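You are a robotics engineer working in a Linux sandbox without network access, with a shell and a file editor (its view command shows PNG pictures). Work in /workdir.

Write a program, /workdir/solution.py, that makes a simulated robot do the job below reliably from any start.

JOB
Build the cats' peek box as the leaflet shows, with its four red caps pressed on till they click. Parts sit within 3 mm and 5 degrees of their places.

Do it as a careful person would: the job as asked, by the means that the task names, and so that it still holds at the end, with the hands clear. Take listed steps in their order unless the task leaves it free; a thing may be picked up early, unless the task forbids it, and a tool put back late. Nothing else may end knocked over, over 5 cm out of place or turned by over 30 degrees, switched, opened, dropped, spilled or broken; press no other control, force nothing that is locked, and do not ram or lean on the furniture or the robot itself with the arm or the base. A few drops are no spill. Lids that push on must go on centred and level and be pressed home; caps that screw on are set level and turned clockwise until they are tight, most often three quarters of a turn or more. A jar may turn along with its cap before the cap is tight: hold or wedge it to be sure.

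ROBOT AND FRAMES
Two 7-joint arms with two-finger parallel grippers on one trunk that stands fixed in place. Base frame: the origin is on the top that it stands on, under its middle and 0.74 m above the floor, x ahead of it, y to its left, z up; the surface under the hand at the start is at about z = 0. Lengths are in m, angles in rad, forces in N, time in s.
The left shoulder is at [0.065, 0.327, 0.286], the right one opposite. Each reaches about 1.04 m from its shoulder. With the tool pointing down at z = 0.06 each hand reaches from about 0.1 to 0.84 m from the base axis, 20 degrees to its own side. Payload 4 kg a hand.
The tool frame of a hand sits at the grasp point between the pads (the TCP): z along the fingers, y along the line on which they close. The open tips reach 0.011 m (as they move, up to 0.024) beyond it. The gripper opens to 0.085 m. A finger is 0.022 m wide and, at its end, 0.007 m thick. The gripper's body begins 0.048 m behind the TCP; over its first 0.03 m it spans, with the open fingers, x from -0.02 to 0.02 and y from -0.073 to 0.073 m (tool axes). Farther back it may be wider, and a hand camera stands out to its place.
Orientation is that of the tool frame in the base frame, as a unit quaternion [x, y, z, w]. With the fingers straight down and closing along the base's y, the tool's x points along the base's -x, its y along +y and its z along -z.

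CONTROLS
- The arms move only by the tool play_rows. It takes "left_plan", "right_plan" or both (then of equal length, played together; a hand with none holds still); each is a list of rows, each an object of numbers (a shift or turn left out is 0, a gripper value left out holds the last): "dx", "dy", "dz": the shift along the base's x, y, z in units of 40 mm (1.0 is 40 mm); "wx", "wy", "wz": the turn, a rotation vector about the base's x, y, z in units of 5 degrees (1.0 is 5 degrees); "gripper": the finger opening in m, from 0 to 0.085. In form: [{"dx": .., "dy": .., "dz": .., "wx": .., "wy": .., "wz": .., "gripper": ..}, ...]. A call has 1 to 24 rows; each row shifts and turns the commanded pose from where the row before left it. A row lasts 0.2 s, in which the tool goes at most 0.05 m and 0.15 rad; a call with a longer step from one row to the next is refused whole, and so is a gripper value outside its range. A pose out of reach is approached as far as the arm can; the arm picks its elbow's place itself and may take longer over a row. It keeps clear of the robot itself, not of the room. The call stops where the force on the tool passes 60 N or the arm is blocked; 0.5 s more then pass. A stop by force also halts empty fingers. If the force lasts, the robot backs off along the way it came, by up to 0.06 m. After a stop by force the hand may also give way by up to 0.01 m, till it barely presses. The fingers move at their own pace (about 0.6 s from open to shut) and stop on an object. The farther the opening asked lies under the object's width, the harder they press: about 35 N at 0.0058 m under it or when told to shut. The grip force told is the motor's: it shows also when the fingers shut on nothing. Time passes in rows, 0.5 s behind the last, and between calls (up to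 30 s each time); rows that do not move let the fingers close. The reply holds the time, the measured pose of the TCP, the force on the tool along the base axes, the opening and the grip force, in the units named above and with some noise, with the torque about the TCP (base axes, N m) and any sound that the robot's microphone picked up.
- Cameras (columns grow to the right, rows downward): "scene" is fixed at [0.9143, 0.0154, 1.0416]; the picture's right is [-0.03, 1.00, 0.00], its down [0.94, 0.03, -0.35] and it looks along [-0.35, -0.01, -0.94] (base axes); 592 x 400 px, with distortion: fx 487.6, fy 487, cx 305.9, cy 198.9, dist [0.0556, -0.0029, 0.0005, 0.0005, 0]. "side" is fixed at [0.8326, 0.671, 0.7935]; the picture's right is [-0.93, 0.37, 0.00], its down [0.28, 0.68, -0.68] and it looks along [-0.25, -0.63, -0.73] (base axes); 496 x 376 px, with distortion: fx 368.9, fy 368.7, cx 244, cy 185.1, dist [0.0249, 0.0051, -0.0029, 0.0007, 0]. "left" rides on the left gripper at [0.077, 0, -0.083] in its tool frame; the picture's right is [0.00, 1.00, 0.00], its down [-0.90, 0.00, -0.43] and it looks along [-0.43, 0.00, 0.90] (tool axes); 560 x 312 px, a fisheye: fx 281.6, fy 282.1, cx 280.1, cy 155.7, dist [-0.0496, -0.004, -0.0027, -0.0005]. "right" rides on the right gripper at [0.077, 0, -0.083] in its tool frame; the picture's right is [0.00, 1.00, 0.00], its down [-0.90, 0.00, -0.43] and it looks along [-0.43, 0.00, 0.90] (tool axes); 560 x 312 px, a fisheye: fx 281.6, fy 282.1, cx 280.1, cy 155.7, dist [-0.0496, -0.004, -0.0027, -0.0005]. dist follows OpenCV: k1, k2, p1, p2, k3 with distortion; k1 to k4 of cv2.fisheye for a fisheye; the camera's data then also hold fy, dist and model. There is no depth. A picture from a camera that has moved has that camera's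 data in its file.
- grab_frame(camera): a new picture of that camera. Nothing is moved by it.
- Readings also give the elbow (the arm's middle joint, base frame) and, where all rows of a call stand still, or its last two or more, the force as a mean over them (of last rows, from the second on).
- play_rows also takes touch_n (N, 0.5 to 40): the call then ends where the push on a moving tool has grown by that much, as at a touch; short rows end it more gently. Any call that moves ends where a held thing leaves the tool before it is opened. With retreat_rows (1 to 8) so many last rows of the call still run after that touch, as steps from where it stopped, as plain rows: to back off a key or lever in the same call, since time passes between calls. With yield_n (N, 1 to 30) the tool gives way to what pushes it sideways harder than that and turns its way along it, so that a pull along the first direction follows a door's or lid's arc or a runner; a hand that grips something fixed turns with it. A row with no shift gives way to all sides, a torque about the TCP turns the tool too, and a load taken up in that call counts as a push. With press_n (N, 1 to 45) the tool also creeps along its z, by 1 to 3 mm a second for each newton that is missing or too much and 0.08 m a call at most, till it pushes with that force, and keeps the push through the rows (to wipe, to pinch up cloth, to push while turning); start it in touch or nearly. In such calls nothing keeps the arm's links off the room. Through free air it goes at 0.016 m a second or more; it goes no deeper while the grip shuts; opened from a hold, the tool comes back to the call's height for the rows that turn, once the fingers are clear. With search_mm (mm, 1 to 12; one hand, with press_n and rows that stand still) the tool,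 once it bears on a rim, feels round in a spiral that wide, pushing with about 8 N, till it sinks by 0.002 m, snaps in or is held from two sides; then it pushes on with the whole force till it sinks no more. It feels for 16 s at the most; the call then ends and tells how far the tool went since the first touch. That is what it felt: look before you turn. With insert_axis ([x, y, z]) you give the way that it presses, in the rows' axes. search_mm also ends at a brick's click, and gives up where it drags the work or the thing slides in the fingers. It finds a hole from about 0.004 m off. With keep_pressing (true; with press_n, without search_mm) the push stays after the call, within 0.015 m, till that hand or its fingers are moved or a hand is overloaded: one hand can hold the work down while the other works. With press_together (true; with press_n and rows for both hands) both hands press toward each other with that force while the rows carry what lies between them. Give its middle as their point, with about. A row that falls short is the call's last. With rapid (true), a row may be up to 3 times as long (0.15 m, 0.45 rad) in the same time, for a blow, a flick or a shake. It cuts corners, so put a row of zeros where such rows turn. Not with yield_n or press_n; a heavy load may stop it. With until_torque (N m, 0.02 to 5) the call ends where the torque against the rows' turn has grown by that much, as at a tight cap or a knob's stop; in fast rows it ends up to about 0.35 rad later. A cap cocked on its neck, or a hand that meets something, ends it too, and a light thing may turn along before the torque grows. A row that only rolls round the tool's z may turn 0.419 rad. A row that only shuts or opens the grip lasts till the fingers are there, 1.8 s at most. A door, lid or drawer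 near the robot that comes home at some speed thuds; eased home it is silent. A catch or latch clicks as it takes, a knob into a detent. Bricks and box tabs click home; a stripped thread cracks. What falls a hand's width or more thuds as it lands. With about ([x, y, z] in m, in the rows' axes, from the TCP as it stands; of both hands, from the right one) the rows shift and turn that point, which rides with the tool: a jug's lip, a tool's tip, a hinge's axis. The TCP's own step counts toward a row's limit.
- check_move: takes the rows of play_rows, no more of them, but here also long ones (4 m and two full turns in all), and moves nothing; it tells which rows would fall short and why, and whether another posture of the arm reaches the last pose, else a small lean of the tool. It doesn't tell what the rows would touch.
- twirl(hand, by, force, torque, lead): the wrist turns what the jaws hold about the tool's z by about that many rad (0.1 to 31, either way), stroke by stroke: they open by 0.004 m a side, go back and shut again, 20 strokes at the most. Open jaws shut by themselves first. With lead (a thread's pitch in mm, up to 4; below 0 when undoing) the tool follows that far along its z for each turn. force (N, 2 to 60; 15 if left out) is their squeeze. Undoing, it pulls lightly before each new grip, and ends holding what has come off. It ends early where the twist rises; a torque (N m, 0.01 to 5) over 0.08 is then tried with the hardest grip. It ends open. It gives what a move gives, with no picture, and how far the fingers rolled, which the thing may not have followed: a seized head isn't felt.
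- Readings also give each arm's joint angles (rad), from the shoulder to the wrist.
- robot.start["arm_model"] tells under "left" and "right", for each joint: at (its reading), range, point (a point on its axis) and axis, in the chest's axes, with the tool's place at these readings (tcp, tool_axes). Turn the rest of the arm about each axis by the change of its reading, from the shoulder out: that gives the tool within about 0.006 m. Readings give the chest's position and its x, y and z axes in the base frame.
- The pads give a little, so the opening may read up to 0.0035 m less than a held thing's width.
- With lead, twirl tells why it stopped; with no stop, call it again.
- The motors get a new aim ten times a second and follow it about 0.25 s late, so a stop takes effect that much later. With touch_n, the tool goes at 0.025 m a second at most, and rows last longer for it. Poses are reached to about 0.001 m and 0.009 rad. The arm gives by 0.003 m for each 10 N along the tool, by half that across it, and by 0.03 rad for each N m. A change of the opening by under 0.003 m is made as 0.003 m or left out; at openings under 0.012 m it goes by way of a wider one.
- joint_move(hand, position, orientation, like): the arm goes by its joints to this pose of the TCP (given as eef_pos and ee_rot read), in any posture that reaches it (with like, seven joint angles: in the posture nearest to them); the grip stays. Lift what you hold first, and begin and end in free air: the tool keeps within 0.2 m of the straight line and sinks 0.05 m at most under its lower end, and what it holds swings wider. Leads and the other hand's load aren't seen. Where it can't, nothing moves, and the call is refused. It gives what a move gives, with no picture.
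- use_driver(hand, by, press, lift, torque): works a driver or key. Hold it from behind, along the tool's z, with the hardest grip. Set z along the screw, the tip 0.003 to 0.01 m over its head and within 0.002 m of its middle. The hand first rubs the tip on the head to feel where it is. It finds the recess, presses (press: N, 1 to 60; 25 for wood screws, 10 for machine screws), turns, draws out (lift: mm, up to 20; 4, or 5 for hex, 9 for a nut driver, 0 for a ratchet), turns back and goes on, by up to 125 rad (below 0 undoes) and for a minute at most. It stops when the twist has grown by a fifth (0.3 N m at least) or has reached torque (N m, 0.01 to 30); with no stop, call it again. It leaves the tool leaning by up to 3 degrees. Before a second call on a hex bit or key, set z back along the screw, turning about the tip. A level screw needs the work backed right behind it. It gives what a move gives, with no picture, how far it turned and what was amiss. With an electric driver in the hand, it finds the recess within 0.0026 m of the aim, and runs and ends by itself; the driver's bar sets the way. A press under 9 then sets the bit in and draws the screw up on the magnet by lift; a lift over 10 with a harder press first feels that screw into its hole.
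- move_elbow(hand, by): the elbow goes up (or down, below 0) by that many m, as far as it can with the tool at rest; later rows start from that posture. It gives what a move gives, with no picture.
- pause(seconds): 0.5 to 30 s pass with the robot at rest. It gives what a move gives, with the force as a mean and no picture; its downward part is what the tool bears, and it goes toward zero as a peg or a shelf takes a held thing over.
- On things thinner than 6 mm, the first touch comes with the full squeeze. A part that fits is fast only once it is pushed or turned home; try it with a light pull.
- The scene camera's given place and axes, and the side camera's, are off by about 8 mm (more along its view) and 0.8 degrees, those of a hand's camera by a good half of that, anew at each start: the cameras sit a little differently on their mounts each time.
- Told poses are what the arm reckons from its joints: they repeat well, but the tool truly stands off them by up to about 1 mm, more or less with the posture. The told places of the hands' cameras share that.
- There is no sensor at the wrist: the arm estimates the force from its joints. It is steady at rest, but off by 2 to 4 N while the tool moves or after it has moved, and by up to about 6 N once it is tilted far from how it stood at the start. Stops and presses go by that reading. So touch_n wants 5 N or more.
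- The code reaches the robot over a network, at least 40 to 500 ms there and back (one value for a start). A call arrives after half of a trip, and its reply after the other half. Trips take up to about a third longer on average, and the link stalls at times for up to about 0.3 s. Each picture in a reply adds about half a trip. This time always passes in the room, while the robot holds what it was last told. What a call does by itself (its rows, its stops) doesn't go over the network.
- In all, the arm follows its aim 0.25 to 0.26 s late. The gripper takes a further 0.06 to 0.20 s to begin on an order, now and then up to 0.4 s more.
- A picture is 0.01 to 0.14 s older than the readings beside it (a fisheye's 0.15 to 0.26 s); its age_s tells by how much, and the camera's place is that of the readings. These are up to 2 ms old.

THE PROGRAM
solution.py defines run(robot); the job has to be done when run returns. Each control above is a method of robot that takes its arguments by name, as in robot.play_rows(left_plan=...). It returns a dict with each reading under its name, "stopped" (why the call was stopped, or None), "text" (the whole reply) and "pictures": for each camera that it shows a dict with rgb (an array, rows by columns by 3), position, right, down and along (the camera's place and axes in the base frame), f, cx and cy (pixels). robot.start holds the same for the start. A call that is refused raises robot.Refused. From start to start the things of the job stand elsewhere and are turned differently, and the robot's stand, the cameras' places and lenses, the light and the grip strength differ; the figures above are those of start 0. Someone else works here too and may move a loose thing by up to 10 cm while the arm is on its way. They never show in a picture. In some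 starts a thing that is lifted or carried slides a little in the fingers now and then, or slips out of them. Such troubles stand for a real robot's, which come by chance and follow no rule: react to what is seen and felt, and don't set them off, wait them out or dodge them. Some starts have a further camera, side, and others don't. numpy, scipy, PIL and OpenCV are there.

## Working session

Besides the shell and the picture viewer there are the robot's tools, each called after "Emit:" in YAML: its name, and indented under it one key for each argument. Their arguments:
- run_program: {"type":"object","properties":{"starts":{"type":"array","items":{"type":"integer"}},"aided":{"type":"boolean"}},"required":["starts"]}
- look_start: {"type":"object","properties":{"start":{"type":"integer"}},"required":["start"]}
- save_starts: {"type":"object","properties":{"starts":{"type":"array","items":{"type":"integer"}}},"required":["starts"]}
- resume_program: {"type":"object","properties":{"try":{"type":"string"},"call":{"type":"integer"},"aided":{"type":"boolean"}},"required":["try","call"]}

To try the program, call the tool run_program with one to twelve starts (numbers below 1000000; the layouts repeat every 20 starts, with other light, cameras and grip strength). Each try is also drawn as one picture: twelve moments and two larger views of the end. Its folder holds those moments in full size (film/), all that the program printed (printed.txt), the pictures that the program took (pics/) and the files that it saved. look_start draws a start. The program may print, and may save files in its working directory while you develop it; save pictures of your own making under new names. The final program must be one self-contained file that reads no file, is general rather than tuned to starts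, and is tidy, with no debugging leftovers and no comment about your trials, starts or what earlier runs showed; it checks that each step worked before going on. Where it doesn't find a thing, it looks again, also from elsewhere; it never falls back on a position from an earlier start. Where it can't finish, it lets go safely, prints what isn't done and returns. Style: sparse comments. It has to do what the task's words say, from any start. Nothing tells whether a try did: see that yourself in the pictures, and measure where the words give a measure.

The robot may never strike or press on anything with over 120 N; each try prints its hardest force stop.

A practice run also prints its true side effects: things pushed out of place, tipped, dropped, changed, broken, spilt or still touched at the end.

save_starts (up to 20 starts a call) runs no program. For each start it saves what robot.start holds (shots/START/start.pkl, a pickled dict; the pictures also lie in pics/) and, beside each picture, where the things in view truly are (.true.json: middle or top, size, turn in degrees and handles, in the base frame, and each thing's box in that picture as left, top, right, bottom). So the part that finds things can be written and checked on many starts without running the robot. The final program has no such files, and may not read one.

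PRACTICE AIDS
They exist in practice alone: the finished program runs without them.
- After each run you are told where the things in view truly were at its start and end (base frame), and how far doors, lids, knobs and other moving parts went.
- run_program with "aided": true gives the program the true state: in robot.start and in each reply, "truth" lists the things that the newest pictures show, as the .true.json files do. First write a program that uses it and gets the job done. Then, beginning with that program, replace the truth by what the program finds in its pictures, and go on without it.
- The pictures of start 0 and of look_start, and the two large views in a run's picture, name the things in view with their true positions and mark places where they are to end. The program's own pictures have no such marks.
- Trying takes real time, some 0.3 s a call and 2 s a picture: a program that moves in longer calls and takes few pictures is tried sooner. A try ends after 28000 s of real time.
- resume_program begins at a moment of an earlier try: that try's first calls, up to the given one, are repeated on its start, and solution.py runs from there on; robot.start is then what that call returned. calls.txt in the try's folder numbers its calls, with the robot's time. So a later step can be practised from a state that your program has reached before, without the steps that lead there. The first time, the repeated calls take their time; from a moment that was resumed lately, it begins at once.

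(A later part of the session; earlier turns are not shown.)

```bash
cd /workdir && cat src/a_geom.py src/b_shapes.py
```

```text
"""Builds the cats' peek box: dividers, posts, walls, lid and caps, in the leaflet's order."""
import functools
import itertools
import math

import cv2
import numpy as np
from scipy import ndimage, optimize
from scipy.spatial.transform import Rotation

MM = 0.001
EX, EY, EZ = np.eye(3)
DOWN = np.diag([-1.0, 1.0, -1.0])


# ---------------------------------------------------------------- geometry

def unit(v):
    v = np.asarray(v, float)
    return v / (np.linalg.norm(v, axis=-1, keepdims=True) + 1e-12)


def rot(vec):
    return Rotation.from_rotvec(vec).as_matrix()


def rotvec(R):
    return Rotation.from_matrix(R).as_rotvec()


def turn(axis, degrees):
    return rot(np.radians(degrees) * np.asarray(axis, float))


def pose(p=(0, 0, 0), R=None):
    T = np.eye(4)
    T[:3, 3] = p
    if R is not None:
        T[:3, :3] = R
    return T


def flat(x, y, z, yaw=0.0):
    return pose((x, y, z), turn(EZ, yaw))


def inv(T):
    out = np.zeros_like(T)
    out[..., :3, :3] = np.swapaxes(T[..., :3, :3], -1, -2)
    out[..., :3, 3] = -np.einsum('...ji,...j->...i', T[..., :3, :3], T[..., :3, 3])
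    out[..., 3, 3] = 1
    return out


def apply(T, points):
    return points @ np.swapaxes(T[..., :3, :3], -1, -2) + T[..., None, :3, 3]


def shifted(T, by):
    T = T.copy()
    T[..., :3, 3] += by
    return T


def nudged(T, twist):
    """Shifts T and turns it about its own origin, both in base axes."""
    return pose(T[:3, 3] + twist[:3], rot(twist[3:]) @ T[:3, :3])


def offset(T, ref):
    return np.r_[T[:3, 3] - ref[:3, 3], rotvec(T[:3, :3] @ ref[:3, :3].T)]


def apart(T, ref):
    d = offset(T, ref)
    return np.linalg.norm(d[:3]), math.degrees(np.linalg.norm(d[3:]))


def swing(a, b):
    """The least rotation that takes direction a to direction b."""
    axis = np.cross(a, b)
    if np.linalg.norm(axis) < 1e-9:
        axis = np.cross(a, [0.3, 0.5, 0.8]) * 1e-9
    return rot(axis / np.linalg.norm(axis) * math.atan2(np.linalg.norm(axis), np.dot(a, b)))


def lean_and_yaw(R):
    lean = swing(-EZ, R[:, 2])
    level = lean.T @ R @ DOWN
    return rotvec(lean), math.atan2(level[1, 0], level[0, 0])


def tool_pose(p, yaw=0.0, lean=(0, 0, 0)):
    return pose(p, rot(lean) @ turn(EZ, yaw) @ DOWN)


class Boxes:
    """A set of oriented boxes: poses (..., n, 4, 4) and half sizes (n, 3)."""

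    def __init__(self, poses, half):
        self.poses, self.half = np.asarray(poses, float), np.asarray(half, float)

    @staticmethod
    def spans(*spans):
        lo, hi = np.array(spans, float)[:, 0::2] * MM, np.array(spans, float)[:, 1::2] * MM
        return Boxes([pose(c) for c in (lo + hi) / 2], abs(hi - lo) / 2)

    @staticmethod
    def join(sets):
        sets = list(sets)
        return Boxes(np.concatenate([s.poses for s in sets], -3), np.concatenate([s.half for s in sets]))

    def at(self, T):
        return Boxes(T[..., None, :, :] @ self.poses, self.half)

    def pick(self, which):
        return Boxes(self.poses[..., which, :, :], self.half[which])

    def corners(self):
        signs = np.array(list(itertools.product((-1, 1), repeat=3)))
        return apply(self.poses, signs * self.half[:, None])

    def grown(self, by):
        return Boxes(self.poses, self.half + by)

    def dotted(self, step):
        """Points all over the boxes."""
        grids = [itertools.product(*(np.linspace(-h, h, math.ceil(2 * h / step) + 1) for h in half))
                 for half in self.half]
        return np.concatenate([apply(T, np.array(list(grid))) for T, grid in zip(self.poses, grids)])

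    def distance(self, points):
        """Signed distance of each point to the nearest box."""
        best = np.full(points.shape[:-1], np.inf)
        for T, half in zip(self.poses, self.half):
            d = abs((points - T[:3, 3]) @ T[:3, :3]) - half
            best = np.minimum(best, np.linalg.norm(np.maximum(d, 0), axis=-1) + np.minimum(d.max(-1), 0))
        return best

    def hides(self, eye, points, slack):
        """Whether a box lies on the sight line to each point, more than slack before it."""
        rays = points - eye
        length = np.linalg.norm(rays, axis=-1)
        R = self.poses[:, :3, :3]
        start = np.einsum('nji,nj->ni', R, eye - self.poses[:, :3, 3])[:, None]
        way = (rays / length[:, None]) @ R + 1e-12
        a, b = (-self.half[:, None] - start) / way, (self.half[:, None] - start) / way
        near, far = np.minimum(a, b).max(-1), np.maximum(a, b).min(-1)
        return ((near < far) & (near > 0) & (near < length - slack)).any(0)

    def gap(self, other, limit=0.03):
        """Least separation from the boxes of other (below 0: overlap), for each leading index."""
        poses = self.poses.reshape(-1, len(self.half), 4, 4)
        best = np.full(len(poses), limit)
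        local = np.einsum('bji,kabj->kabi', other.poses[:, :3, :3],
                          poses[:, :, None, :3, 3] - other.poses[:, :3, 3])
        rough = np.linalg.norm(np.maximum(abs(local) - other.half, 0), axis=-1)
        k, a, b = np.nonzero(rough - np.linalg.norm(self.half, axis=1)[:, None] < limit)
        t, ha, hb = local[k, a, b], self.half[a], other.half[b]
        R = np.swapaxes(other.poses[b, :3, :3], 1, 2) @ poses[k, a, :3, :3]
        A = abs(R)
        gap = np.maximum((abs(t) - hb - np.einsum('nij,nj->ni', A, ha)).max(1),
                         (abs(np.einsum('nij,ni->nj', R, t)) - ha - np.einsum('nij,ni->nj', A, hb)).max(1))
        for i, j in itertools.product(range(3), repeat=2):
            i1, i2, j1, j2 = (i + 1) % 3, (i + 2) % 3, (j + 1) % 3, (j + 2) % 3
            size = np.hypot(R[:, i1, j], R[:, i2, j])
            d = (abs(t[:, i2] * R[:, i1, j] - t[:, i1] * R[:, i2, j]) - hb[:, i1] * A[:, i2, j]
                 - hb[:, i2] * A[:, i1, j] - ha[:, j1] * A[:, i, j2] - ha[:, j2] * A[:, i, j1])
            gap = np.where(size > 0.05, np.maximum(gap, d / (size + 1e-9)), gap)
        np.minimum.at(best, k, gap)
        return best.reshape(self.poses.shape[:-3])


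class Relief:
    """The height of a set of boxes over the table, spread sideways by a margin."""

    CELL, CORNER, CELLS = 0.003, np.array([-0.2, -1.2]), np.array([450, 800])

    def __init__(self, boxes, margin=0.0):
        self.heights = np.zeros(self.CELLS, np.float32)
        for T, half, corners in zip(boxes.poses, boxes.half + (self.CELL / 4), boxes.corners()):
            (i0, j0), (i1, j1) = self.index(corners.min(0) - self.CELL), self.index(corners.max(0) + self.CELL)
            grid = np.stack(np.meshgrid(np.arange(i0, i1 + 1), np.arange(j0, j1 + 1), indexing='ij'), -1)
            start = (grid * self.CELL + self.CORNER - T[:2, 3]) @ T[:2, :3]
            a, b = ((side * half - start) / (T[2, :3] + 1e-9) for side in (-1, 1))
            bottom, top = np.minimum(a, b).max(-1), np.maximum(a, b).min(-1)
            patch = self.heights[i0:i1 + 1, j0:j1 + 1]
            np.maximum(patch, np.where(bottom < top, top + T[2, 3] - self.CELL / 4, 0), out=patch)
        size = 2 * round(margin / self.CELL) + 1
        self.heights = cv2.dilate(self.heights, cv2.getStructuringElement(cv2.MORPH_ELLIPSE, (size, size)))

    def index(self, points):
        return np.clip(np.round((points[..., :2] - self.CORNER) / self.CELL).astype(int), 0, self.CELLS - 1)

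    def at(self, points):
        index = self.index(points)
        return self.heights[index[..., 0], index[..., 1]]


# ---------------------------------------------------------------- shapes

HOLLOW, RIDGE, SMOOTH = range(3)


class Shape:
    """A part in mm: boxes less cuts, one turned piece about z, round holes; with the edges that it shows."""

    def __init__(self, name, colour, solid=(), cuts=(), turned=(), holes=(), corner=0, step=3.0, turns=()):
        self.name, self.colour, self.step = name, colour, step * MM
        self.profile = np.array(turned, float).reshape(-1, 2) * MM
        rod = [(max(r for r, _ in turned), turned[0][1], turned[-1][1])] if turned else []
        self.core, self.hull = (Boxes.spans(*solid, *[square(0, 0, r * k, z0, z1) for r, z0, z1 in rod])
                                for k in (0.65, 1.0))
        self.cuts = Boxes.spans(*cuts) if cuts else None
        corners = self.hull.corners().reshape(-1, 3)
        self.lo, self.hi = corners.min(0), corners.max(0)
        self.middle = (self.lo + self.hi) / 2
        self.radius = np.linalg.norm(self.hi - self.middle)
        self.alike = [pose(self.middle - R @ self.middle, R) for R in (np.eye(3), *turns)]
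        rows = [row for span in (*solid, *cuts) for row in self.straight_edges(span)]
        run = unit(np.diff(self.profile, axis=0))
        self.slopes = np.c_[run[:, 1], -run[:, 0]]
        for i, (r, z) in enumerate(self.profile):
            below = self.slopes[i - 1] if i else np.array([0, 1 if solid else -1])
            above = self.slopes[i] if i < len(run) else np.array([0, 1])
            kind = HOLLOW if solid and not i else SMOOTH if below @ above > 0.9 else RIDGE
            rows += self.round_edges(z * EZ, EZ, r, below, above, kind)
        for centre, up, r in holes:
            rows += self.round_edges(np.array(centre) * MM, up, r * MM, (0, 1), (-1, 0), RIDGE)
        rows = np.array(rows)
        rows = rows[(abs(rows[:, :2] - self.middle[:2]) < (self.hi - self.middle)[:2] - corner * MM + 1e-6).any(1)]
        self.points, self.along, self.kind = rows[:, :3], rows[:, 3:6], rows[:, 12]
        self.normals = rows[:, 6:12].reshape(-1, 2, 3)
        self.filling = self.fill(holes)

    def inside(self, points):
        full = self.core.distance(points) < 0
        return full & (self.cuts.distance(points) > 0) if self.cuts else full

    def fill(self, holes):
        points = np.random.default_rng(0).uniform(self.lo, self.hi, (3000, 3))
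        keep = self.core.distance(points) < 0
        for centre, up, r in holes if self.hull.half[0].min() < 4 * MM else ():
            keep &= np.linalg.norm(np.cross(points - np.array(centre) * MM, up), axis=1) > r * MM
        return points[keep][:24]

    def straight_edges(self, span):
        ends = np.sort(np.reshape(span, (3, 2)), 1) * MM
        sides = np.array([(1, 1), (1, -1), (-1, 1), (-1, -1)])
        for a, i, j in itertools.product(range(3), (0, 1), (0, 1)):
            u, v, w = np.roll(np.eye(3), -a, 0)
            at = spaced(*ends[a], self.step)
            points = at[:, None] * u + ends[(a + 1) % 3, i] * v + ends[(a + 2) % 3, j] * w
            for p, full in zip(points, self.inside(points[:, None] + sides @ [v, w] * 0.1 * MM)):
                if full.sum() in (1, 3):
                    s = -sides[full][0] if full.sum() == 1 else sides[~full][0]
                    yield np.r_[p, u, s[0] * v, s[1] * w, RIDGE if full.sum() == 1 else HOLLOW]

    def round_edges(self, centre, up, r, first, second, kind):
        angles = spaced(0, 2 * math.pi, min(0.55, self.step / r))
        radial = np.c_[np.cos(angles), np.sin(angles), 0 * angles] @ swing(EZ, up).T
        return [np.r_[centre + r * n, np.cross(up, n), first @ np.array([n, up]), second @ np.array([n, up]), kind]
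                for n in radial]

    def facing(self, eye, which=slice(None)):
        """Which edge points an eye (..., 3) in the part's own axes could see."""
        rays = unit(eye[..., None, :] - self.points[which])
        count = (np.einsum('nkj,...nj->...nk', self.normals[which], rays) > 0.02).sum(-1)
        kind = self.kind[which]
        return np.where(kind == HOLLOW, count == 2, np.where(kind == RIDGE, count > 0, count == 1))

    def edges(self, eye):
        """Points and directions of the edges and outlines that face an eye."""
        seen = self.facing(eye)
        points, along = [self.points[seen]], [self.along[seen]]
        for a, b, n in zip(self.profile, self.profile[1:], self.slopes):
            cosine = (n @ a - n[1] * eye[2]) / (n[0] * math.hypot(eye[0], eye[1]) + 1e-12)
            for sign in (-1, 1) if abs(cosine) < 0.9 else ():
                angle = math.atan2(eye[1], eye[0]) + sign * math.acos(cosine)
                plane = np.array([(math.cos(angle), math.sin(angle), 0), EZ])
                at = spaced(0, 1, self.step / np.linalg.norm(b - a))[:, None]
                points.append((a + at * (b - a)) @ plane)
                along.append(unit(b - a) @ plane + 0 * at)
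        return np.concatenate(points), np.concatenate(along)


def spaced(start, end, step):
    count = max(1, round((end - start) / step))
    return start + (np.arange(count) + 0.5) / count * (end - start)


def mirrored(x, y):
    return [(sx * x, sy * y) for sx, sy in ((1, 1), (-1, 1), (-1, -1), (1, -1))]


def square(x, y, half, z0, z1):
    return x - half, x + half, y - half, y + half, z0, z1


def panel(name, colour, length, height, peek_at, peek_radius, notch=None):
    return Shape(name, colour, [(-length / 2, length / 2, -2.5, 2.5, 0, height)],
                 cuts=[(-2.9, 2.9, -2.5, 2.5, *notch)] if notch else (),
                 holes=[((x, y, height / 2), unit((0, y, 0)), peek_radius) for x, y in mirrored(peek_at, 2.5)],
                 turns=[turn(axis, 180) for axis in ([EZ] if notch else [EZ, EX, EY])])


CORNERS = mirrored(97, 67)
FLOOR = Shape('floor', 'pale', [(-115, 115, -85, 85, 0, 16)],
              cuts=[square(x, y, 6.25, 4, 16) for x, y in CORNERS]
              + [(-94.2, 94.2, -2.75, 2.75, 12, 16), (-2.75, 2.75, -64.2, 64.2, 12, 16)],
              corner=7, step=4, turns=[turn(EZ, 180)])
LID = Shape('lid', 'pale', [(-115, 115, -85, 85, 0, 6)], turned=[(10.8, 6), (10.8, 28.5), (9.8, 30)],
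            holes=[((x, y, z), up, r) for places, r in ((CORNERS, 5.3), (mirrored(48, 35), 22.8))
                   for x, y in places for z, up in ((6, EZ), (0, -EZ))],
            corner=7, step=4, turns=[turn(EZ, 180)])
POST = Shape('post', 'brown', [square(0, 0, 12.9, 11, 68), square(0, 0, 5.9, 0, 11)],
             cuts=[(5.5, 12.9, -2.75, 2.75, 11, 68), (-2.75, 2.75, 5.5, 12.9, 11, 68)],
             turned=[(4.8, 68), (4.8, 82), (3.6, 84)], step=2.5)
CAP = Shape('cap', 'red', turned=[(11.9, 0), (11.9, 10), (11.2, 15.5), (9.4, 20)], holes=[((0, 0, 0), -EZ, 5.2)],
            step=2.5, turns=[turn(EZ, angle) for angle in range(30, 360, 30)])
LONG_DIVIDER = panel('long divider', 'white', 188, 61, 48, 18, (30.5, 61))
SHORT_DIVIDER = panel('short divider', 'orange', 128, 61, 34, 17, (0, 30.5))
LONG_WALL = panel('long wall', 'green', 181, 57, 45, 18)
SHORT_WALL = panel('short wall', 'yellow', 121, 57, 28, 15)
PANELS = (LONG_WALL, SHORT_WALL, SHORT_DIVIDER, LONG_DIVIDER)

MAT_TOP = 10 * MM
HOLDERS = [(x, 279) for x in range(-125, 126, 50)]
RACK = [(105, -282 + 66 * k) for k in (-1.5, -0.5, 0.5, 1.5)]
BOARD = Shape('mat', 'blue', [(-166, 166, -421, 421, 0, 10), (87, 123, -407, -157, 10, 22)]
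              + [(-140, 10, y - 5, y + 5, 10, 18) for y in (-349, -211)]
              + [(x + sx * 0.26, x + sx, y + sy - 5.7, y + sy + 5.7, 10, 25)
                 for x, y in HOLDERS for sx, sy in mirrored(11, 53)],
              cuts=[square(x, y, 6.2, 11, 22) for x, y in RACK], corner=12, step=6)


def seat(x, y, z, yaw=0):
    return flat(x * MM, y * MM, z * MM, yaw)


# The leaflet's steps: each part's seats on the floor, and the heights (mm) over them where it has to thread in.
SEATS = {LONG_DIVIDER: [seat(0, 0, 12)],
         SHORT_DIVIDER: [seat(0, 0, 12, 90)],
         POST: [seat(x, y, 5, 180 + 90 * k) for k, (x, y) in enumerate(CORNERS)],
         LONG_WALL: [seat(0, y, 16) for y in (-67, 67)],
         SHORT_WALL: [seat(x, 0, 16, 90) for x in (-97, 97)],
         LID: [seat(0, 0, 73)],
         CAP: [seat(x, y, 79) for x, y in CORNERS]}
GATES = {LONG_DIVIDER: (4,), SHORT_DIVIDER: (61, 30.5, 4), POST: (11,), LONG_WALL: (73, 57), SHORT_WALL: (73, 57),
         LID: (16,), CAP: (10,)}
```

```bash
cd /workdir && cat src/c_vision.py src/d_search.py
```

```text
# ---------------------------------------------------------------- model fitting

# Each colour is a line and a width in the plane of log(red / green) and log(green / blue).
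COLOURS = {'blue': (-0.16, -0.17, -0.03, -0.01, 0.07), 'green': (-0.8, 0.1, -0.25, 0.14, 0.16),
           'red': (0.62, 0.08, 1.15, 0.2, 0.17), 'orange': (0.53, 0.38, 0.76, 1.1, 0.1),
           'yellow': (0.08, 0.62, 0.27, 1.5, 0.12), 'brown': (0.14, 0.2, 0.45, 0.7, 0.16),
           'pale': (0.05, 0.25, 0.24, 0.48, 0.09), 'white': (0.04, 0.05, 0.19, 0.26, 0.08)}
LATTICE = np.array(list(itertools.product((-1, 0, 1), repeat=3)))


class Thing:
    """A shape at a pose, given in the base frame or in its parent's (another thing, or a hand's name)."""

    def __init__(self, shape, local, parent=None):
        self.shape, self.local, self.parent = shape, local, parent

    def frame(self, tools=None):
        if self.parent is None:
            return np.eye(4)
        return tools[self.parent] if isinstance(self.parent, str) else self.parent.at(tools)

    def at(self, tools=None):
        return self.frame(tools) @ self.local

    def centre(self, tools=None):
        return apply(self.at(tools), self.shape.middle[None])[0]

    def chain(self):
        return [self] + (self.parent.chain() if isinstance(self.parent, Thing) else [])


class Mount:
    """How a camera truly sits, from where it is said to."""

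    def __init__(self):
        self.local = np.eye(4)


class View:
    def __init__(self, picture, side=None, mount=None):
        self.side, self.mount, self.tools = side, mount or Mount(), {}
        self.robot_boxes = Boxes(np.zeros((0, 4, 4)), np.zeros((0, 3)))
        self.rgb = picture['rgb'].astype(np.float32)
        self.size = np.array(self.rgb.shape[1::-1])
        axes = np.column_stack([picture[k] for k in ('right', 'down', 'along')])
        self.told = pose(picture['position'], rot(rotvec(axes)))
        self.focal = np.array([picture['f'], picture.get('fy', picture['f'])])
        self.centre = np.array([picture['cx'], picture['cy']])
        self.dist, self.fisheye = picture.get('dist', np.zeros(5)), picture.get('model') == 'fisheye'
        self.local, self.maps = np.eye(4), {}

    def eye(self, riding=False):
        """The camera's pose; the arm's own error does not count for what rides on the same hand."""
        return self.told @ self.mount.local @ (np.eye(4) if riding else self.local)

    def pixels(self, q):
        d = self.dist
        if self.fisheye:
            r = np.hypot(q[..., 0], q[..., 1]) + 1e-9
            t = np.minimum(np.arctan2(r, q[..., 2]), 1.5)
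            t2 = t * t
            xy = q[..., :2] * (t * (1 + t2 * (d[0] + t2 * (d[1] + t2 * (d[2] + t2 * d[3])))) / r)[..., None]
        else:
            xy = np.clip(q[..., :2] / np.maximum(q[..., 2:], 0.01), -1.5, 1.5)
            r2 = (xy * xy).sum(-1, keepdims=True)
            tangent = np.array([d[3], d[2]])
            xy = xy * (1 + r2 * (d[0] + r2 * (d[1] + r2 * d[4])) + 2 * (xy @ tangent)[..., None]) + r2 * tangent
        return xy * self.focal + self.centre

    def project(self, points):
        eye = self.eye()
        return self.pixels((points - eye[:3, 3]) @ eye[:3, :3])

    def shows(self, uv, margin=4):
        framed = ((uv > margin) & (uv < self.size - 1 - margin)).all(-1)
        return framed & (np.linalg.norm(uv - self.centre, axis=-1) < 276 - margin) if self.fisheye else framed

    def sample(self, image, uv):
        flat_uv = uv.reshape(-1, 2).astype(np.float32)
        padded = np.pad(flat_uv, ((0, -len(flat_uv) % 512), (0, 0))).reshape(-1, 512, 2)
        out = cv2.remap(image, padded, None, cv2.INTER_LINEAR, borderMode=cv2.BORDER_REPLICATE)
        return out.reshape(-1, *image.shape[2:])[:len(flat_uv)].reshape(*uv.shape[:-1], *image.shape[2:])

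    def tint(self, colour):
        """How well each pixel's hue and saturation suit a colour."""
        logs = np.log(cv2.GaussianBlur(self.rgb, (0, 0), 0.8) + 12)
        a0, b0, a1, b1, width = COLOURS[colour]
        a, b = logs[..., 0] - logs[..., 1] - a0, logs[..., 1] - logs[..., 2] - b0
        t = np.clip((a * (a1 - a0) + b * (b1 - b0)) / ((a1 - a0) ** 2 + (b1 - b0) ** 2), 0, 1)
        suits = 1 / (1 + (((a - t * (a1 - a0)) ** 2 + (b - t * (b1 - b0)) ** 2) / width ** 2) ** 2)
        if colour == 'brown':
            # Posts have much the hue of the table: only their many edges set them apart.
            slope = np.hypot(cv2.Scharr(logs[..., 1], -1, 1, 0), cv2.Scharr(logs[..., 1], -1, 0, 1)) / 16
            suits *= np.minimum(cv2.GaussianBlur(np.minimum(slope, 0.25), (0, 0), 5) / 0.09, 1)
        return suits

    def open_sight(self):
        """The pixels that the robot's own hands do not cover."""
        if 'open' not in self.maps:
            mask = self.shows(np.dstack(np.meshgrid(*map(np.arange, self.size))), 2).astype(np.uint8)
            for points in apply(self.robot_boxes.poses, LATTICE * self.robot_boxes.half[:, None]):
                points = points[(points - self.told[:3, 3]) @ self.told[:3, 2] > 0.01]
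                if len(points) > 3:
                    cv2.fillConvexPoly(mask, cv2.convexHull(self.project(points).astype(np.int32)), 0)
            self.maps['open'] = mask > 0
        return self.maps['open']

    def cells(self, uv):
        u, v = (np.clip(uv[..., i] + 0.5, 0, self.size[i] - 1).astype(np.intp) for i in (0, 1))
        return v, u

    def edge_map(self, blur):
        """For eight directions, how much more edge runs that way at a pixel than around it."""
        if blur not in self.maps:
            smooth = cv2.GaussianBlur(self.rgb, (0, 0), 0.7)
            gx, gy = (cv2.Scharr(smooth, -1, *d) / (16 * (smooth.mean(2, keepdims=True) + 40))
                      for d in ((1, 0), (0, 1)))
            c, s = (cv2.GaussianBlur(t.sum(2), (0, 0), 0.7) for t in (gy * gy - gx * gx, -2 * gx * gy))
            power = np.hypot(c, s) + 1e-9
            layers = []
            for angle in np.arange(8) * math.pi / 4:
                edge = power / (power + 0.008) * np.maximum((c * math.cos(angle) + s * math.sin(angle)) / power, 0) ** 2
                layers.append(cv2.GaussianBlur(edge, (0, 0), blur) - 0.7 * cv2.blur(edge, (31, 31)))
            self.maps[blur] = (np.dstack(layers) * 120).astype(np.int8)
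        return self.maps[blur]

    def steps_across(self, uv, normal, reach):
        """Offsets and strengths of the colour steps on each short line across an expected edge."""
        at = np.arange(-reach - 1.5, reach + 1.6, 0.5)
        along = normal[:, ::-1] * (1, -1)
        grid = (uv[:, None, None] + at[:, None, None] * normal[:, None, None]
                + np.array([-1.5, -0.5, 0.5, 1.5])[:, None] * along[:, None, None])
        profile = ndimage.gaussian_filter1d(self.sample(self.rgb, grid).mean(2), 1.0, axis=1, mode='nearest')
        slope = np.linalg.norm(profile[:, 3:-1] - profile[:, 1:-3], axis=-1)
        before, here, after = slope[:, :-2], slope[:, 1:-1], slope[:, 2:]
        peak = (here > before) & (here >= after)
        where = at[3:-3] + 0.25 * (before - after) / np.minimum(before - 2 * here + after, -1e-6)
        contrast = here / (profile[:, 3:-3].mean(-1) + 40)
        return np.where(peak, where, 0), np.where(peak, contrast, 0)


class Sighting:
    """The edge points of one thing that one view can see."""

    def __init__(self, view, thing, others):
        self.view, self.thing = view, thing
        self.riding = thing.chain()[-1].parent == view.side
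        eye, T = view.eye(self.riding), thing.at(view.tools)
        points, along = thing.shape.edges(apply(inv(T), eye[None, :3, 3])[0])
        self.points, self.along = points, along
        uv, _, _, length = self.image()
        keep = view.shows(uv) & (length > 0.2)
        if keep.any():
            world = apply(T, points[keep])
            keep[keep] = ~(others.hides(eye[:3, 3], world, 0.6 * MM) | view.robot_boxes.hides(eye[:3, 3], world, 0))
        self.points, self.along = points[keep], along[keep]
        self.share = np.minimum(1, length[keep] * thing.shape.step / MM / 4)

    def image(self):
        T = inv(self.view.eye(self.riding)) @ self.thing.at(self.view.tools)
        q = apply(T, self.points)
        uv = self.view.pixels(q)
        ahead = self.view.pixels(q + self.along @ T[:3, :3].T * 0.01 * MM) - uv
        return uv, unit(ahead)[:, ::-1] * (1, -1), q, np.linalg.norm(ahead, axis=1) * 100

    def match(self, spread):
        """Offset of the likeliest picture edge from each model point, and the trust in it."""
        uv, normal, q, _ = self.image()
        where, contrast = self.view.steps_across(uv, normal, math.ceil(2.5 * spread))
        odds = np.minimum(contrast / 0.04, 5) ** 2 * np.exp(-0.5 * (where / spread) ** 2)
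        best = odds.argmax(1)[:, None]
        trust = np.take_along_axis(odds, best, 1)[:, 0] / (odds.sum(1) + 1)
        return np.take_along_axis(where, best, 1)[:, 0], trust, uv, normal, q

    def support(self):
        gap, trust = self.match(1.0)[:2]
        return (trust * np.exp(-0.5 * (gap / 0.9) ** 2)) @ self.share, self.share.sum()

    def equations(self, spread):
        gap, trust, uv, normal, q = self.match(spread)
        view, eye = self.view, self.view.eye(self.riding)
        slope = np.einsum('nkj,nj->nk', view.pixels(q[:, None] + np.eye(3) * 1e-5) - uv[:, None], normal) * 1e5
        by_eye = -np.c_[slope, np.cross(q, slope)]
        blocks = {view.mount: by_eye} if self.riding else {view.mount: by_eye, view: by_eye}
        for link in self.thing.chain():
            to_parent = inv(link.frame(view.tools)) @ eye
            push = slope @ to_parent[:3, :3].T
            blocks[link] = np.c_[push, np.cross(apply(to_parent, q) - link.local[:3, 3], push)]
        return blocks, gap, trust * self.share / (1 + (gap / (0.6 * spread)) ** 2)


def sightings(views, things, scene):
    found = []
    for view in views:
        others = Boxes.join(t.shape.core.at(t.at(view.tools)) for t in {*scene, *things})
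        found += [Sighting(view, thing, others) for thing in things]
    return [s for s in found if len(s.points) > 3]


def sigma(x, y, z, rx, ry, rz):
    """Spreads of a pose, from mm and degrees."""
    return np.r_[np.array([x, y, z]) * MM, np.radians([rx, ry, rz])]


def fit(views, things, free, scene=(), spreads=(3, 2.2, 1.6, 1.2, 1, 0.8, 0.8)):
    """Lays the things' edges on the pictures by moving all that free names, within the spreads it gives."""
    slots = {key: slice(6 * i, 6 * i + 6) for i, key in enumerate(free)}
    before = {key: key.local.copy() if isinstance(key, Thing) else np.eye(4) for key in free}
    prior = np.concatenate([free[key] for key in free]) ** -2.0
    for i, spread in enumerate(spreads):
        if i % 3 == 0:
            seen = sightings(views, things, scene)
        H = np.diag(prior)
        g = prior * np.concatenate([offset(before[key], key.local) for key in free])
        for s in seen:
            blocks, gap, weight = s.equations(spread)
            keys = [key for key in blocks if key in slots]
            if keys:
                index = np.concatenate([np.r_[slots[key]] for key in keys])
                J = np.hstack([blocks[key] for key in keys])
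                weighted = J.T * weight * 1.5
                H[np.ix_(index, index)] += weighted @ J
                g[index] += weighted @ gap
        move = np.linalg.solve(H, g)
        for key in free:
            key.local = nudged(key.local, move[slots[key]])
    doubt = np.sqrt(np.diag(np.linalg.inv(H)))
    return {key: doubt[slots[key]] for key in free}


def support(views, thing, scene=()):
    """The share of a thing's edges in view that the pictures bear out, and how many are in view."""
    total = sum((np.array(s.support()) for s in sightings(views, [thing], scene)), np.zeros(2))
    return total[0] / (total[1] + 5), total[1]


# ---------------------------------------------------------------- searching

RESTING = sigma(6, 6, 0.3, 0.2, 0.2, 8)
ANYHOW = sigma(6, 6, 6, 8, 8, 8)
RANDOM = np.random.default_rng(1)


class ColourField:
    """How well each spot in a block of space agrees with a colour in all the views that show it."""

    def __init__(self, views, colour, lo, hi, solids, cell=0.006):
        self.lo, self.cell = np.array(lo, float), cell
        axes = [np.arange(a, b, cell, dtype=np.float32) for a, b in zip(lo, hi)]
        self.spots = np.stack(np.meshgrid(*axes, indexing='ij'), -1)
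        total, count = np.zeros((2, *self.spots.shape[:-1]), np.float32)
        for view in views:
            at = view.cells(view.project(self.spots))
            total += (view.tint(colour) * view.open_sight())[at]
            count += view.open_sight()[at]
        self.value = total / (count + 0.4)
        likely = self.value > 0.3
        self.value[likely] *= solids.distance(self.spots[likely]) > 0

    def at(self, points):
        index = np.moveaxis((points - self.lo) / self.cell, -1, 0)
        return ndimage.map_coordinates(self.value, index, order=1, mode='nearest')

    def draw(self, count):
        weight = np.maximum(self.value.ravel().astype(float) - 0.35, 1e-4) ** 2
        spots = self.spots.reshape(-1, 3)[RANDOM.choice(len(weight), count, p=weight / weight.sum())]
        return spots + RANDOM.uniform(-0.5, 0.5, (count, 3)) * self.cell


class EdgeField:
    """The edges in some views that known things do not account for."""

    def __init__(self, views, scene):
        self.views, self.maps = views, {}
        known = {view: np.zeros((*view.size[::-1], 8), np.uint8) for view in views}
        for s in sightings(views, scene, scene):
            uv, normal, _, length = s.image()
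            run = normal[:, ::-1] * (-1, 1)
            for way, side in itertools.product((-0.33, 0, 0.33), (-1, 0, 1)):
                at = s.view.cells(uv + run * (length * way * s.thing.shape.step / MM)[:, None])
                known[s.view][(*at, (heading(run) + side) % 8)] = 1
        for view in views:
            taken = cv2.dilate(known[view], np.ones((5, 5))) > 0
            for blur in (2.0, 1.0):
                self.maps[view, blur] = np.where(taken, np.int8(0), view.edge_map(blur))

    def scores(self, shape, poses, blur, points):
        """Edge support of each pose; it takes support in every direction to score well."""
        which = np.random.default_rng(0).permutation(np.flatnonzero(shape.kind != HOLLOW))[:points]
        group = abs(shape.along[which]).argmax(1)
        total, count = np.zeros((2, len(poses) * 3))
        back = inv(poses)
        for view in self.views:
            eye = view.eye()
            near = np.flatnonzero(view.shows(view.project(middle(shape, poses)), -30))
            k, n = np.nonzero(shape.facing(back[near, :3, :3] @ eye[:3, 3] + back[near, :3, 3], which))
            T = (inv(eye) @ poses[near]).astype(np.float32)
            q = apply(T, shape.points[which].astype(np.float32))[k, n]
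            uv = view.pixels(q)
            run = view.pixels(q + (shape.along[which] @ np.swapaxes(T[:, :3, :3], 1, 2))[k, n] * MM) - uv
            at, slot = view.cells(uv), near[k] * 3 + group[n]
            weight = view.open_sight()[at] * np.hypot(run[:, 0], run[:, 1])
            total += np.bincount(slot, self.maps[view, blur][(*at, heading(run))] * weight, len(total))
            count += np.bincount(slot, weight, len(total))
        total, count = total.reshape(-1, 3) / 120, count.reshape(-1, 3)
        overall = total.sum(1) / (count.sum(1) + 20)
        return (overall + ((total + 8 * overall[:, None]) / (count + 8)).min(1)) * (1 + blur) / 2


def heading(run):
    return np.round(np.arctan2(run[:, 1], run[:, 0]) * 8 / math.pi).astype(int) % 8


def resting_turns(shape):
    """The ways in which a part can stand or lie by itself on a level top."""
    if shape in (FLOOR, LID, BOARD):
        return [np.eye(3)]
    lying = [turn(EX, 90), turn(EX, -90)]
    if shape is POST:
        return [np.eye(3), np.eye(3), *lying, turn(EY, 90), turn(EY, -90)]
    return [np.eye(3), turn(EX, 180), *lying]


def lowest(shape, R):
    if shape is CAP:
        r, z = shape.profile.T
        return (R[..., 2, 2, None] * z - np.hypot(R[..., 2, 0], R[..., 2, 1])[..., None] * r).min(-1)
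    return (R[..., 2, :] @ shape.hull.corners().reshape(-1, 3).T).min(-1)


def placed(shape, middles, R):
    poses = np.tile(np.eye(4), (len(R), 1, 1))
    poses[:, :3, :3], poses[:, :3, 3] = R, middles - R @ shape.middle
    return poses


def middle(shape, poses):
    return poses[..., :3, 3] + poses[..., :3, :3] @ shape.middle


def distinct(shape, poses, scores, count, room):
    """The best poses whose extents differ by more than room."""
    order = np.argsort(-scores)
    ends = (poses[:, :3, :3] * (shape.hi - shape.middle))[order]
    spread = np.einsum('nij,nkj->nik', ends, ends).reshape(-1, 9) / shape.radius
    marks, chosen = np.c_[middle(shape, poses)[order], spread * 0.6], []
    left = np.ones(len(order), bool)
    while left.any() and len(chosen) < count:
        chosen.append(left.argmax())
        left &= np.linalg.norm(marks - marks[chosen[-1]], axis=1) > room
    return order[chosen]


def search(views, shape, centre, reach, scene, seeds=(), tumbled=False, count=8):
    """Likely poses of a shape whose middle is within reach (x, y) of a centre, resting level unless tumbled."""
    span = np.r_[np.array(reach) + shape.radius, 0]
    solids, edges = Boxes.join(t.shape.core.at(t.at()) for t in scene), EdgeField(views, scene)
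    top = 0.125 if tumbled else 0.095
    field = ColourField(views, shape.colour, centre * (1, 1, 0) - span + 0.002 * EZ,
                        centre * (1, 1, 0) + span + top * EZ, solids)

    def tint(poses):
        return np.minimum(field.at(apply(poses, shape.filling)).mean(-1), 0.75)

    def score(poses, blur, points):
        parts = np.array_split(poses, len(poses) // 1500 + 1)
        return np.concatenate([edges.scores(shape, part, blur, points) for part in parts]) + 0.6 * tint(poses)

    ground, drawn = Relief(solids), []
    for _ in range(8 if tumbled else 4):
        draws = 20000
        if tumbled:
            R = Rotation.random(draws, RANDOM).as_matrix()
        else:
            rests = np.array(resting_turns(shape))
            R = rot(RANDOM.uniform(0, 2 * math.pi, (draws, 1)) * EZ) @ rests[RANDOM.integers(len(rests), size=draws)]
        seen_at = shape.filling[RANDOM.integers(len(shape.filling), size=draws)] - shape.middle
        poses = placed(shape, field.draw(draws) - np.einsum('nij,nj->ni', R, seen_at), R)
        if not tumbled:
            poses[:, 2, 3] = np.quantile(ground.at(apply(poses, shape.filling)), 0.9, axis=1) - lowest(shape, R)
        poses = poses[(poses[:, 2, 3] + lowest(shape, R) > -0.004)
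                      & (abs(middle(shape, poses) - centre)[:, :2] < reach).all(1)]
        liking = tint(poses) + RANDOM.uniform(0, 0.1, len(poses))
        drawn.append(poses[liking > max(np.sort(liking)[-4000:][0], liking.max() - 0.35)])
    poses = np.concatenate(drawn + [np.reshape(seeds, (-1, 4, 4))])
    scores = score(poses, 2.0, 50)
    for kept, size, blur in ((120, 4, 2.0), (70, 3, 2.0), (50, 2.5, 1.0), (30, 2, 1.0), (20, 1.5, 1.0), (14, 1, 1.0)):
        poses = np.repeat(poses[distinct(shape, poses, scores, kept, 0.009)], 24, 0)
        freedom = np.ones(6) if tumbled or size < 2.2 else np.array([1, 1, 0, 0, 0, 1])
        jolt = RANDOM.normal(size=(len(poses), 6)) * freedom * size * MM * RANDOM.uniform(0.3, 1.3, (len(poses), 1))
        jolt[::24] = 0
        poses = placed(shape, middle(shape, poses) + jolt[:, :3],
                       rot(jolt[:, 3:] * 1.5 / shape.radius) @ poses[:, :3, :3])
        scores = score(poses, blur, 90)
    return list(poses[distinct(shape, poses, scores, count, 0.014)])


def lookalikes(shape, T):
    """The poses in which a part fills the same space but differs in its details."""
    if shape is POST:
        about = np.array([0, 0, 0.0395])
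        turns = [turn(EX, flip) @ turn(EZ, 90 * k) for flip in (0, 180) for k in range(4)]
    else:
        about = shape.middle
        turns = [np.eye(3)] + [turn(EX, 180)] * (shape in (CAP, LONG_DIVIDER, SHORT_DIVIDER))
    return [T @ pose(about - R @ about, R) for R in turns]


def merit(views, thing, scene):
    share, seen = support(views, thing, scene)
    return (share - 0.4) * seen


def levelled(shape, T, within):
    """The pose with its slight tilt taken out, if that is under so many degrees."""
    up = max((R[2] for R in resting_turns(shape)), key=lambda up: T[2, :3] @ up)
    if shape is CAP and abs(T[2, 2]) < 0.7:
        up = unit(T[2, :3] * (1, 1, 0))
    if T[2, :3] @ up < math.cos(math.radians(within)):
        return None
    return placed(shape, middle(shape, T), (swing(T[:3, :3] @ up, EZ) @ T[:3, :3])[None])[0]


def refine(views, thing, scene):
    """Fits a loose thing, in the best of its lookalike poses and level if it is all but so; gives its support."""
    shape = thing.shape
    fit(views, [thing], {thing: ANYHOW}, scene, (2.5, 1.8, 1.3, 1))
    thing.local = max(lookalikes(shape, thing.local), key=lambda T: merit(views, Thing(shape, T), scene))
    fit(views, [thing], {thing: ANYHOW}, scene, (1.3, 1, 0.8))
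    level = levelled(shape, thing.local, max(1.2, 0.12 / shape.radius))
    if level is not None:
        thing.local = level
        fit(views, [thing], {thing: sigma(3, 3, 3, 0.05, 0.05, 4)}, scene, (1.3, 1, 0.8))
    return support(views, thing, scene)[0]
```

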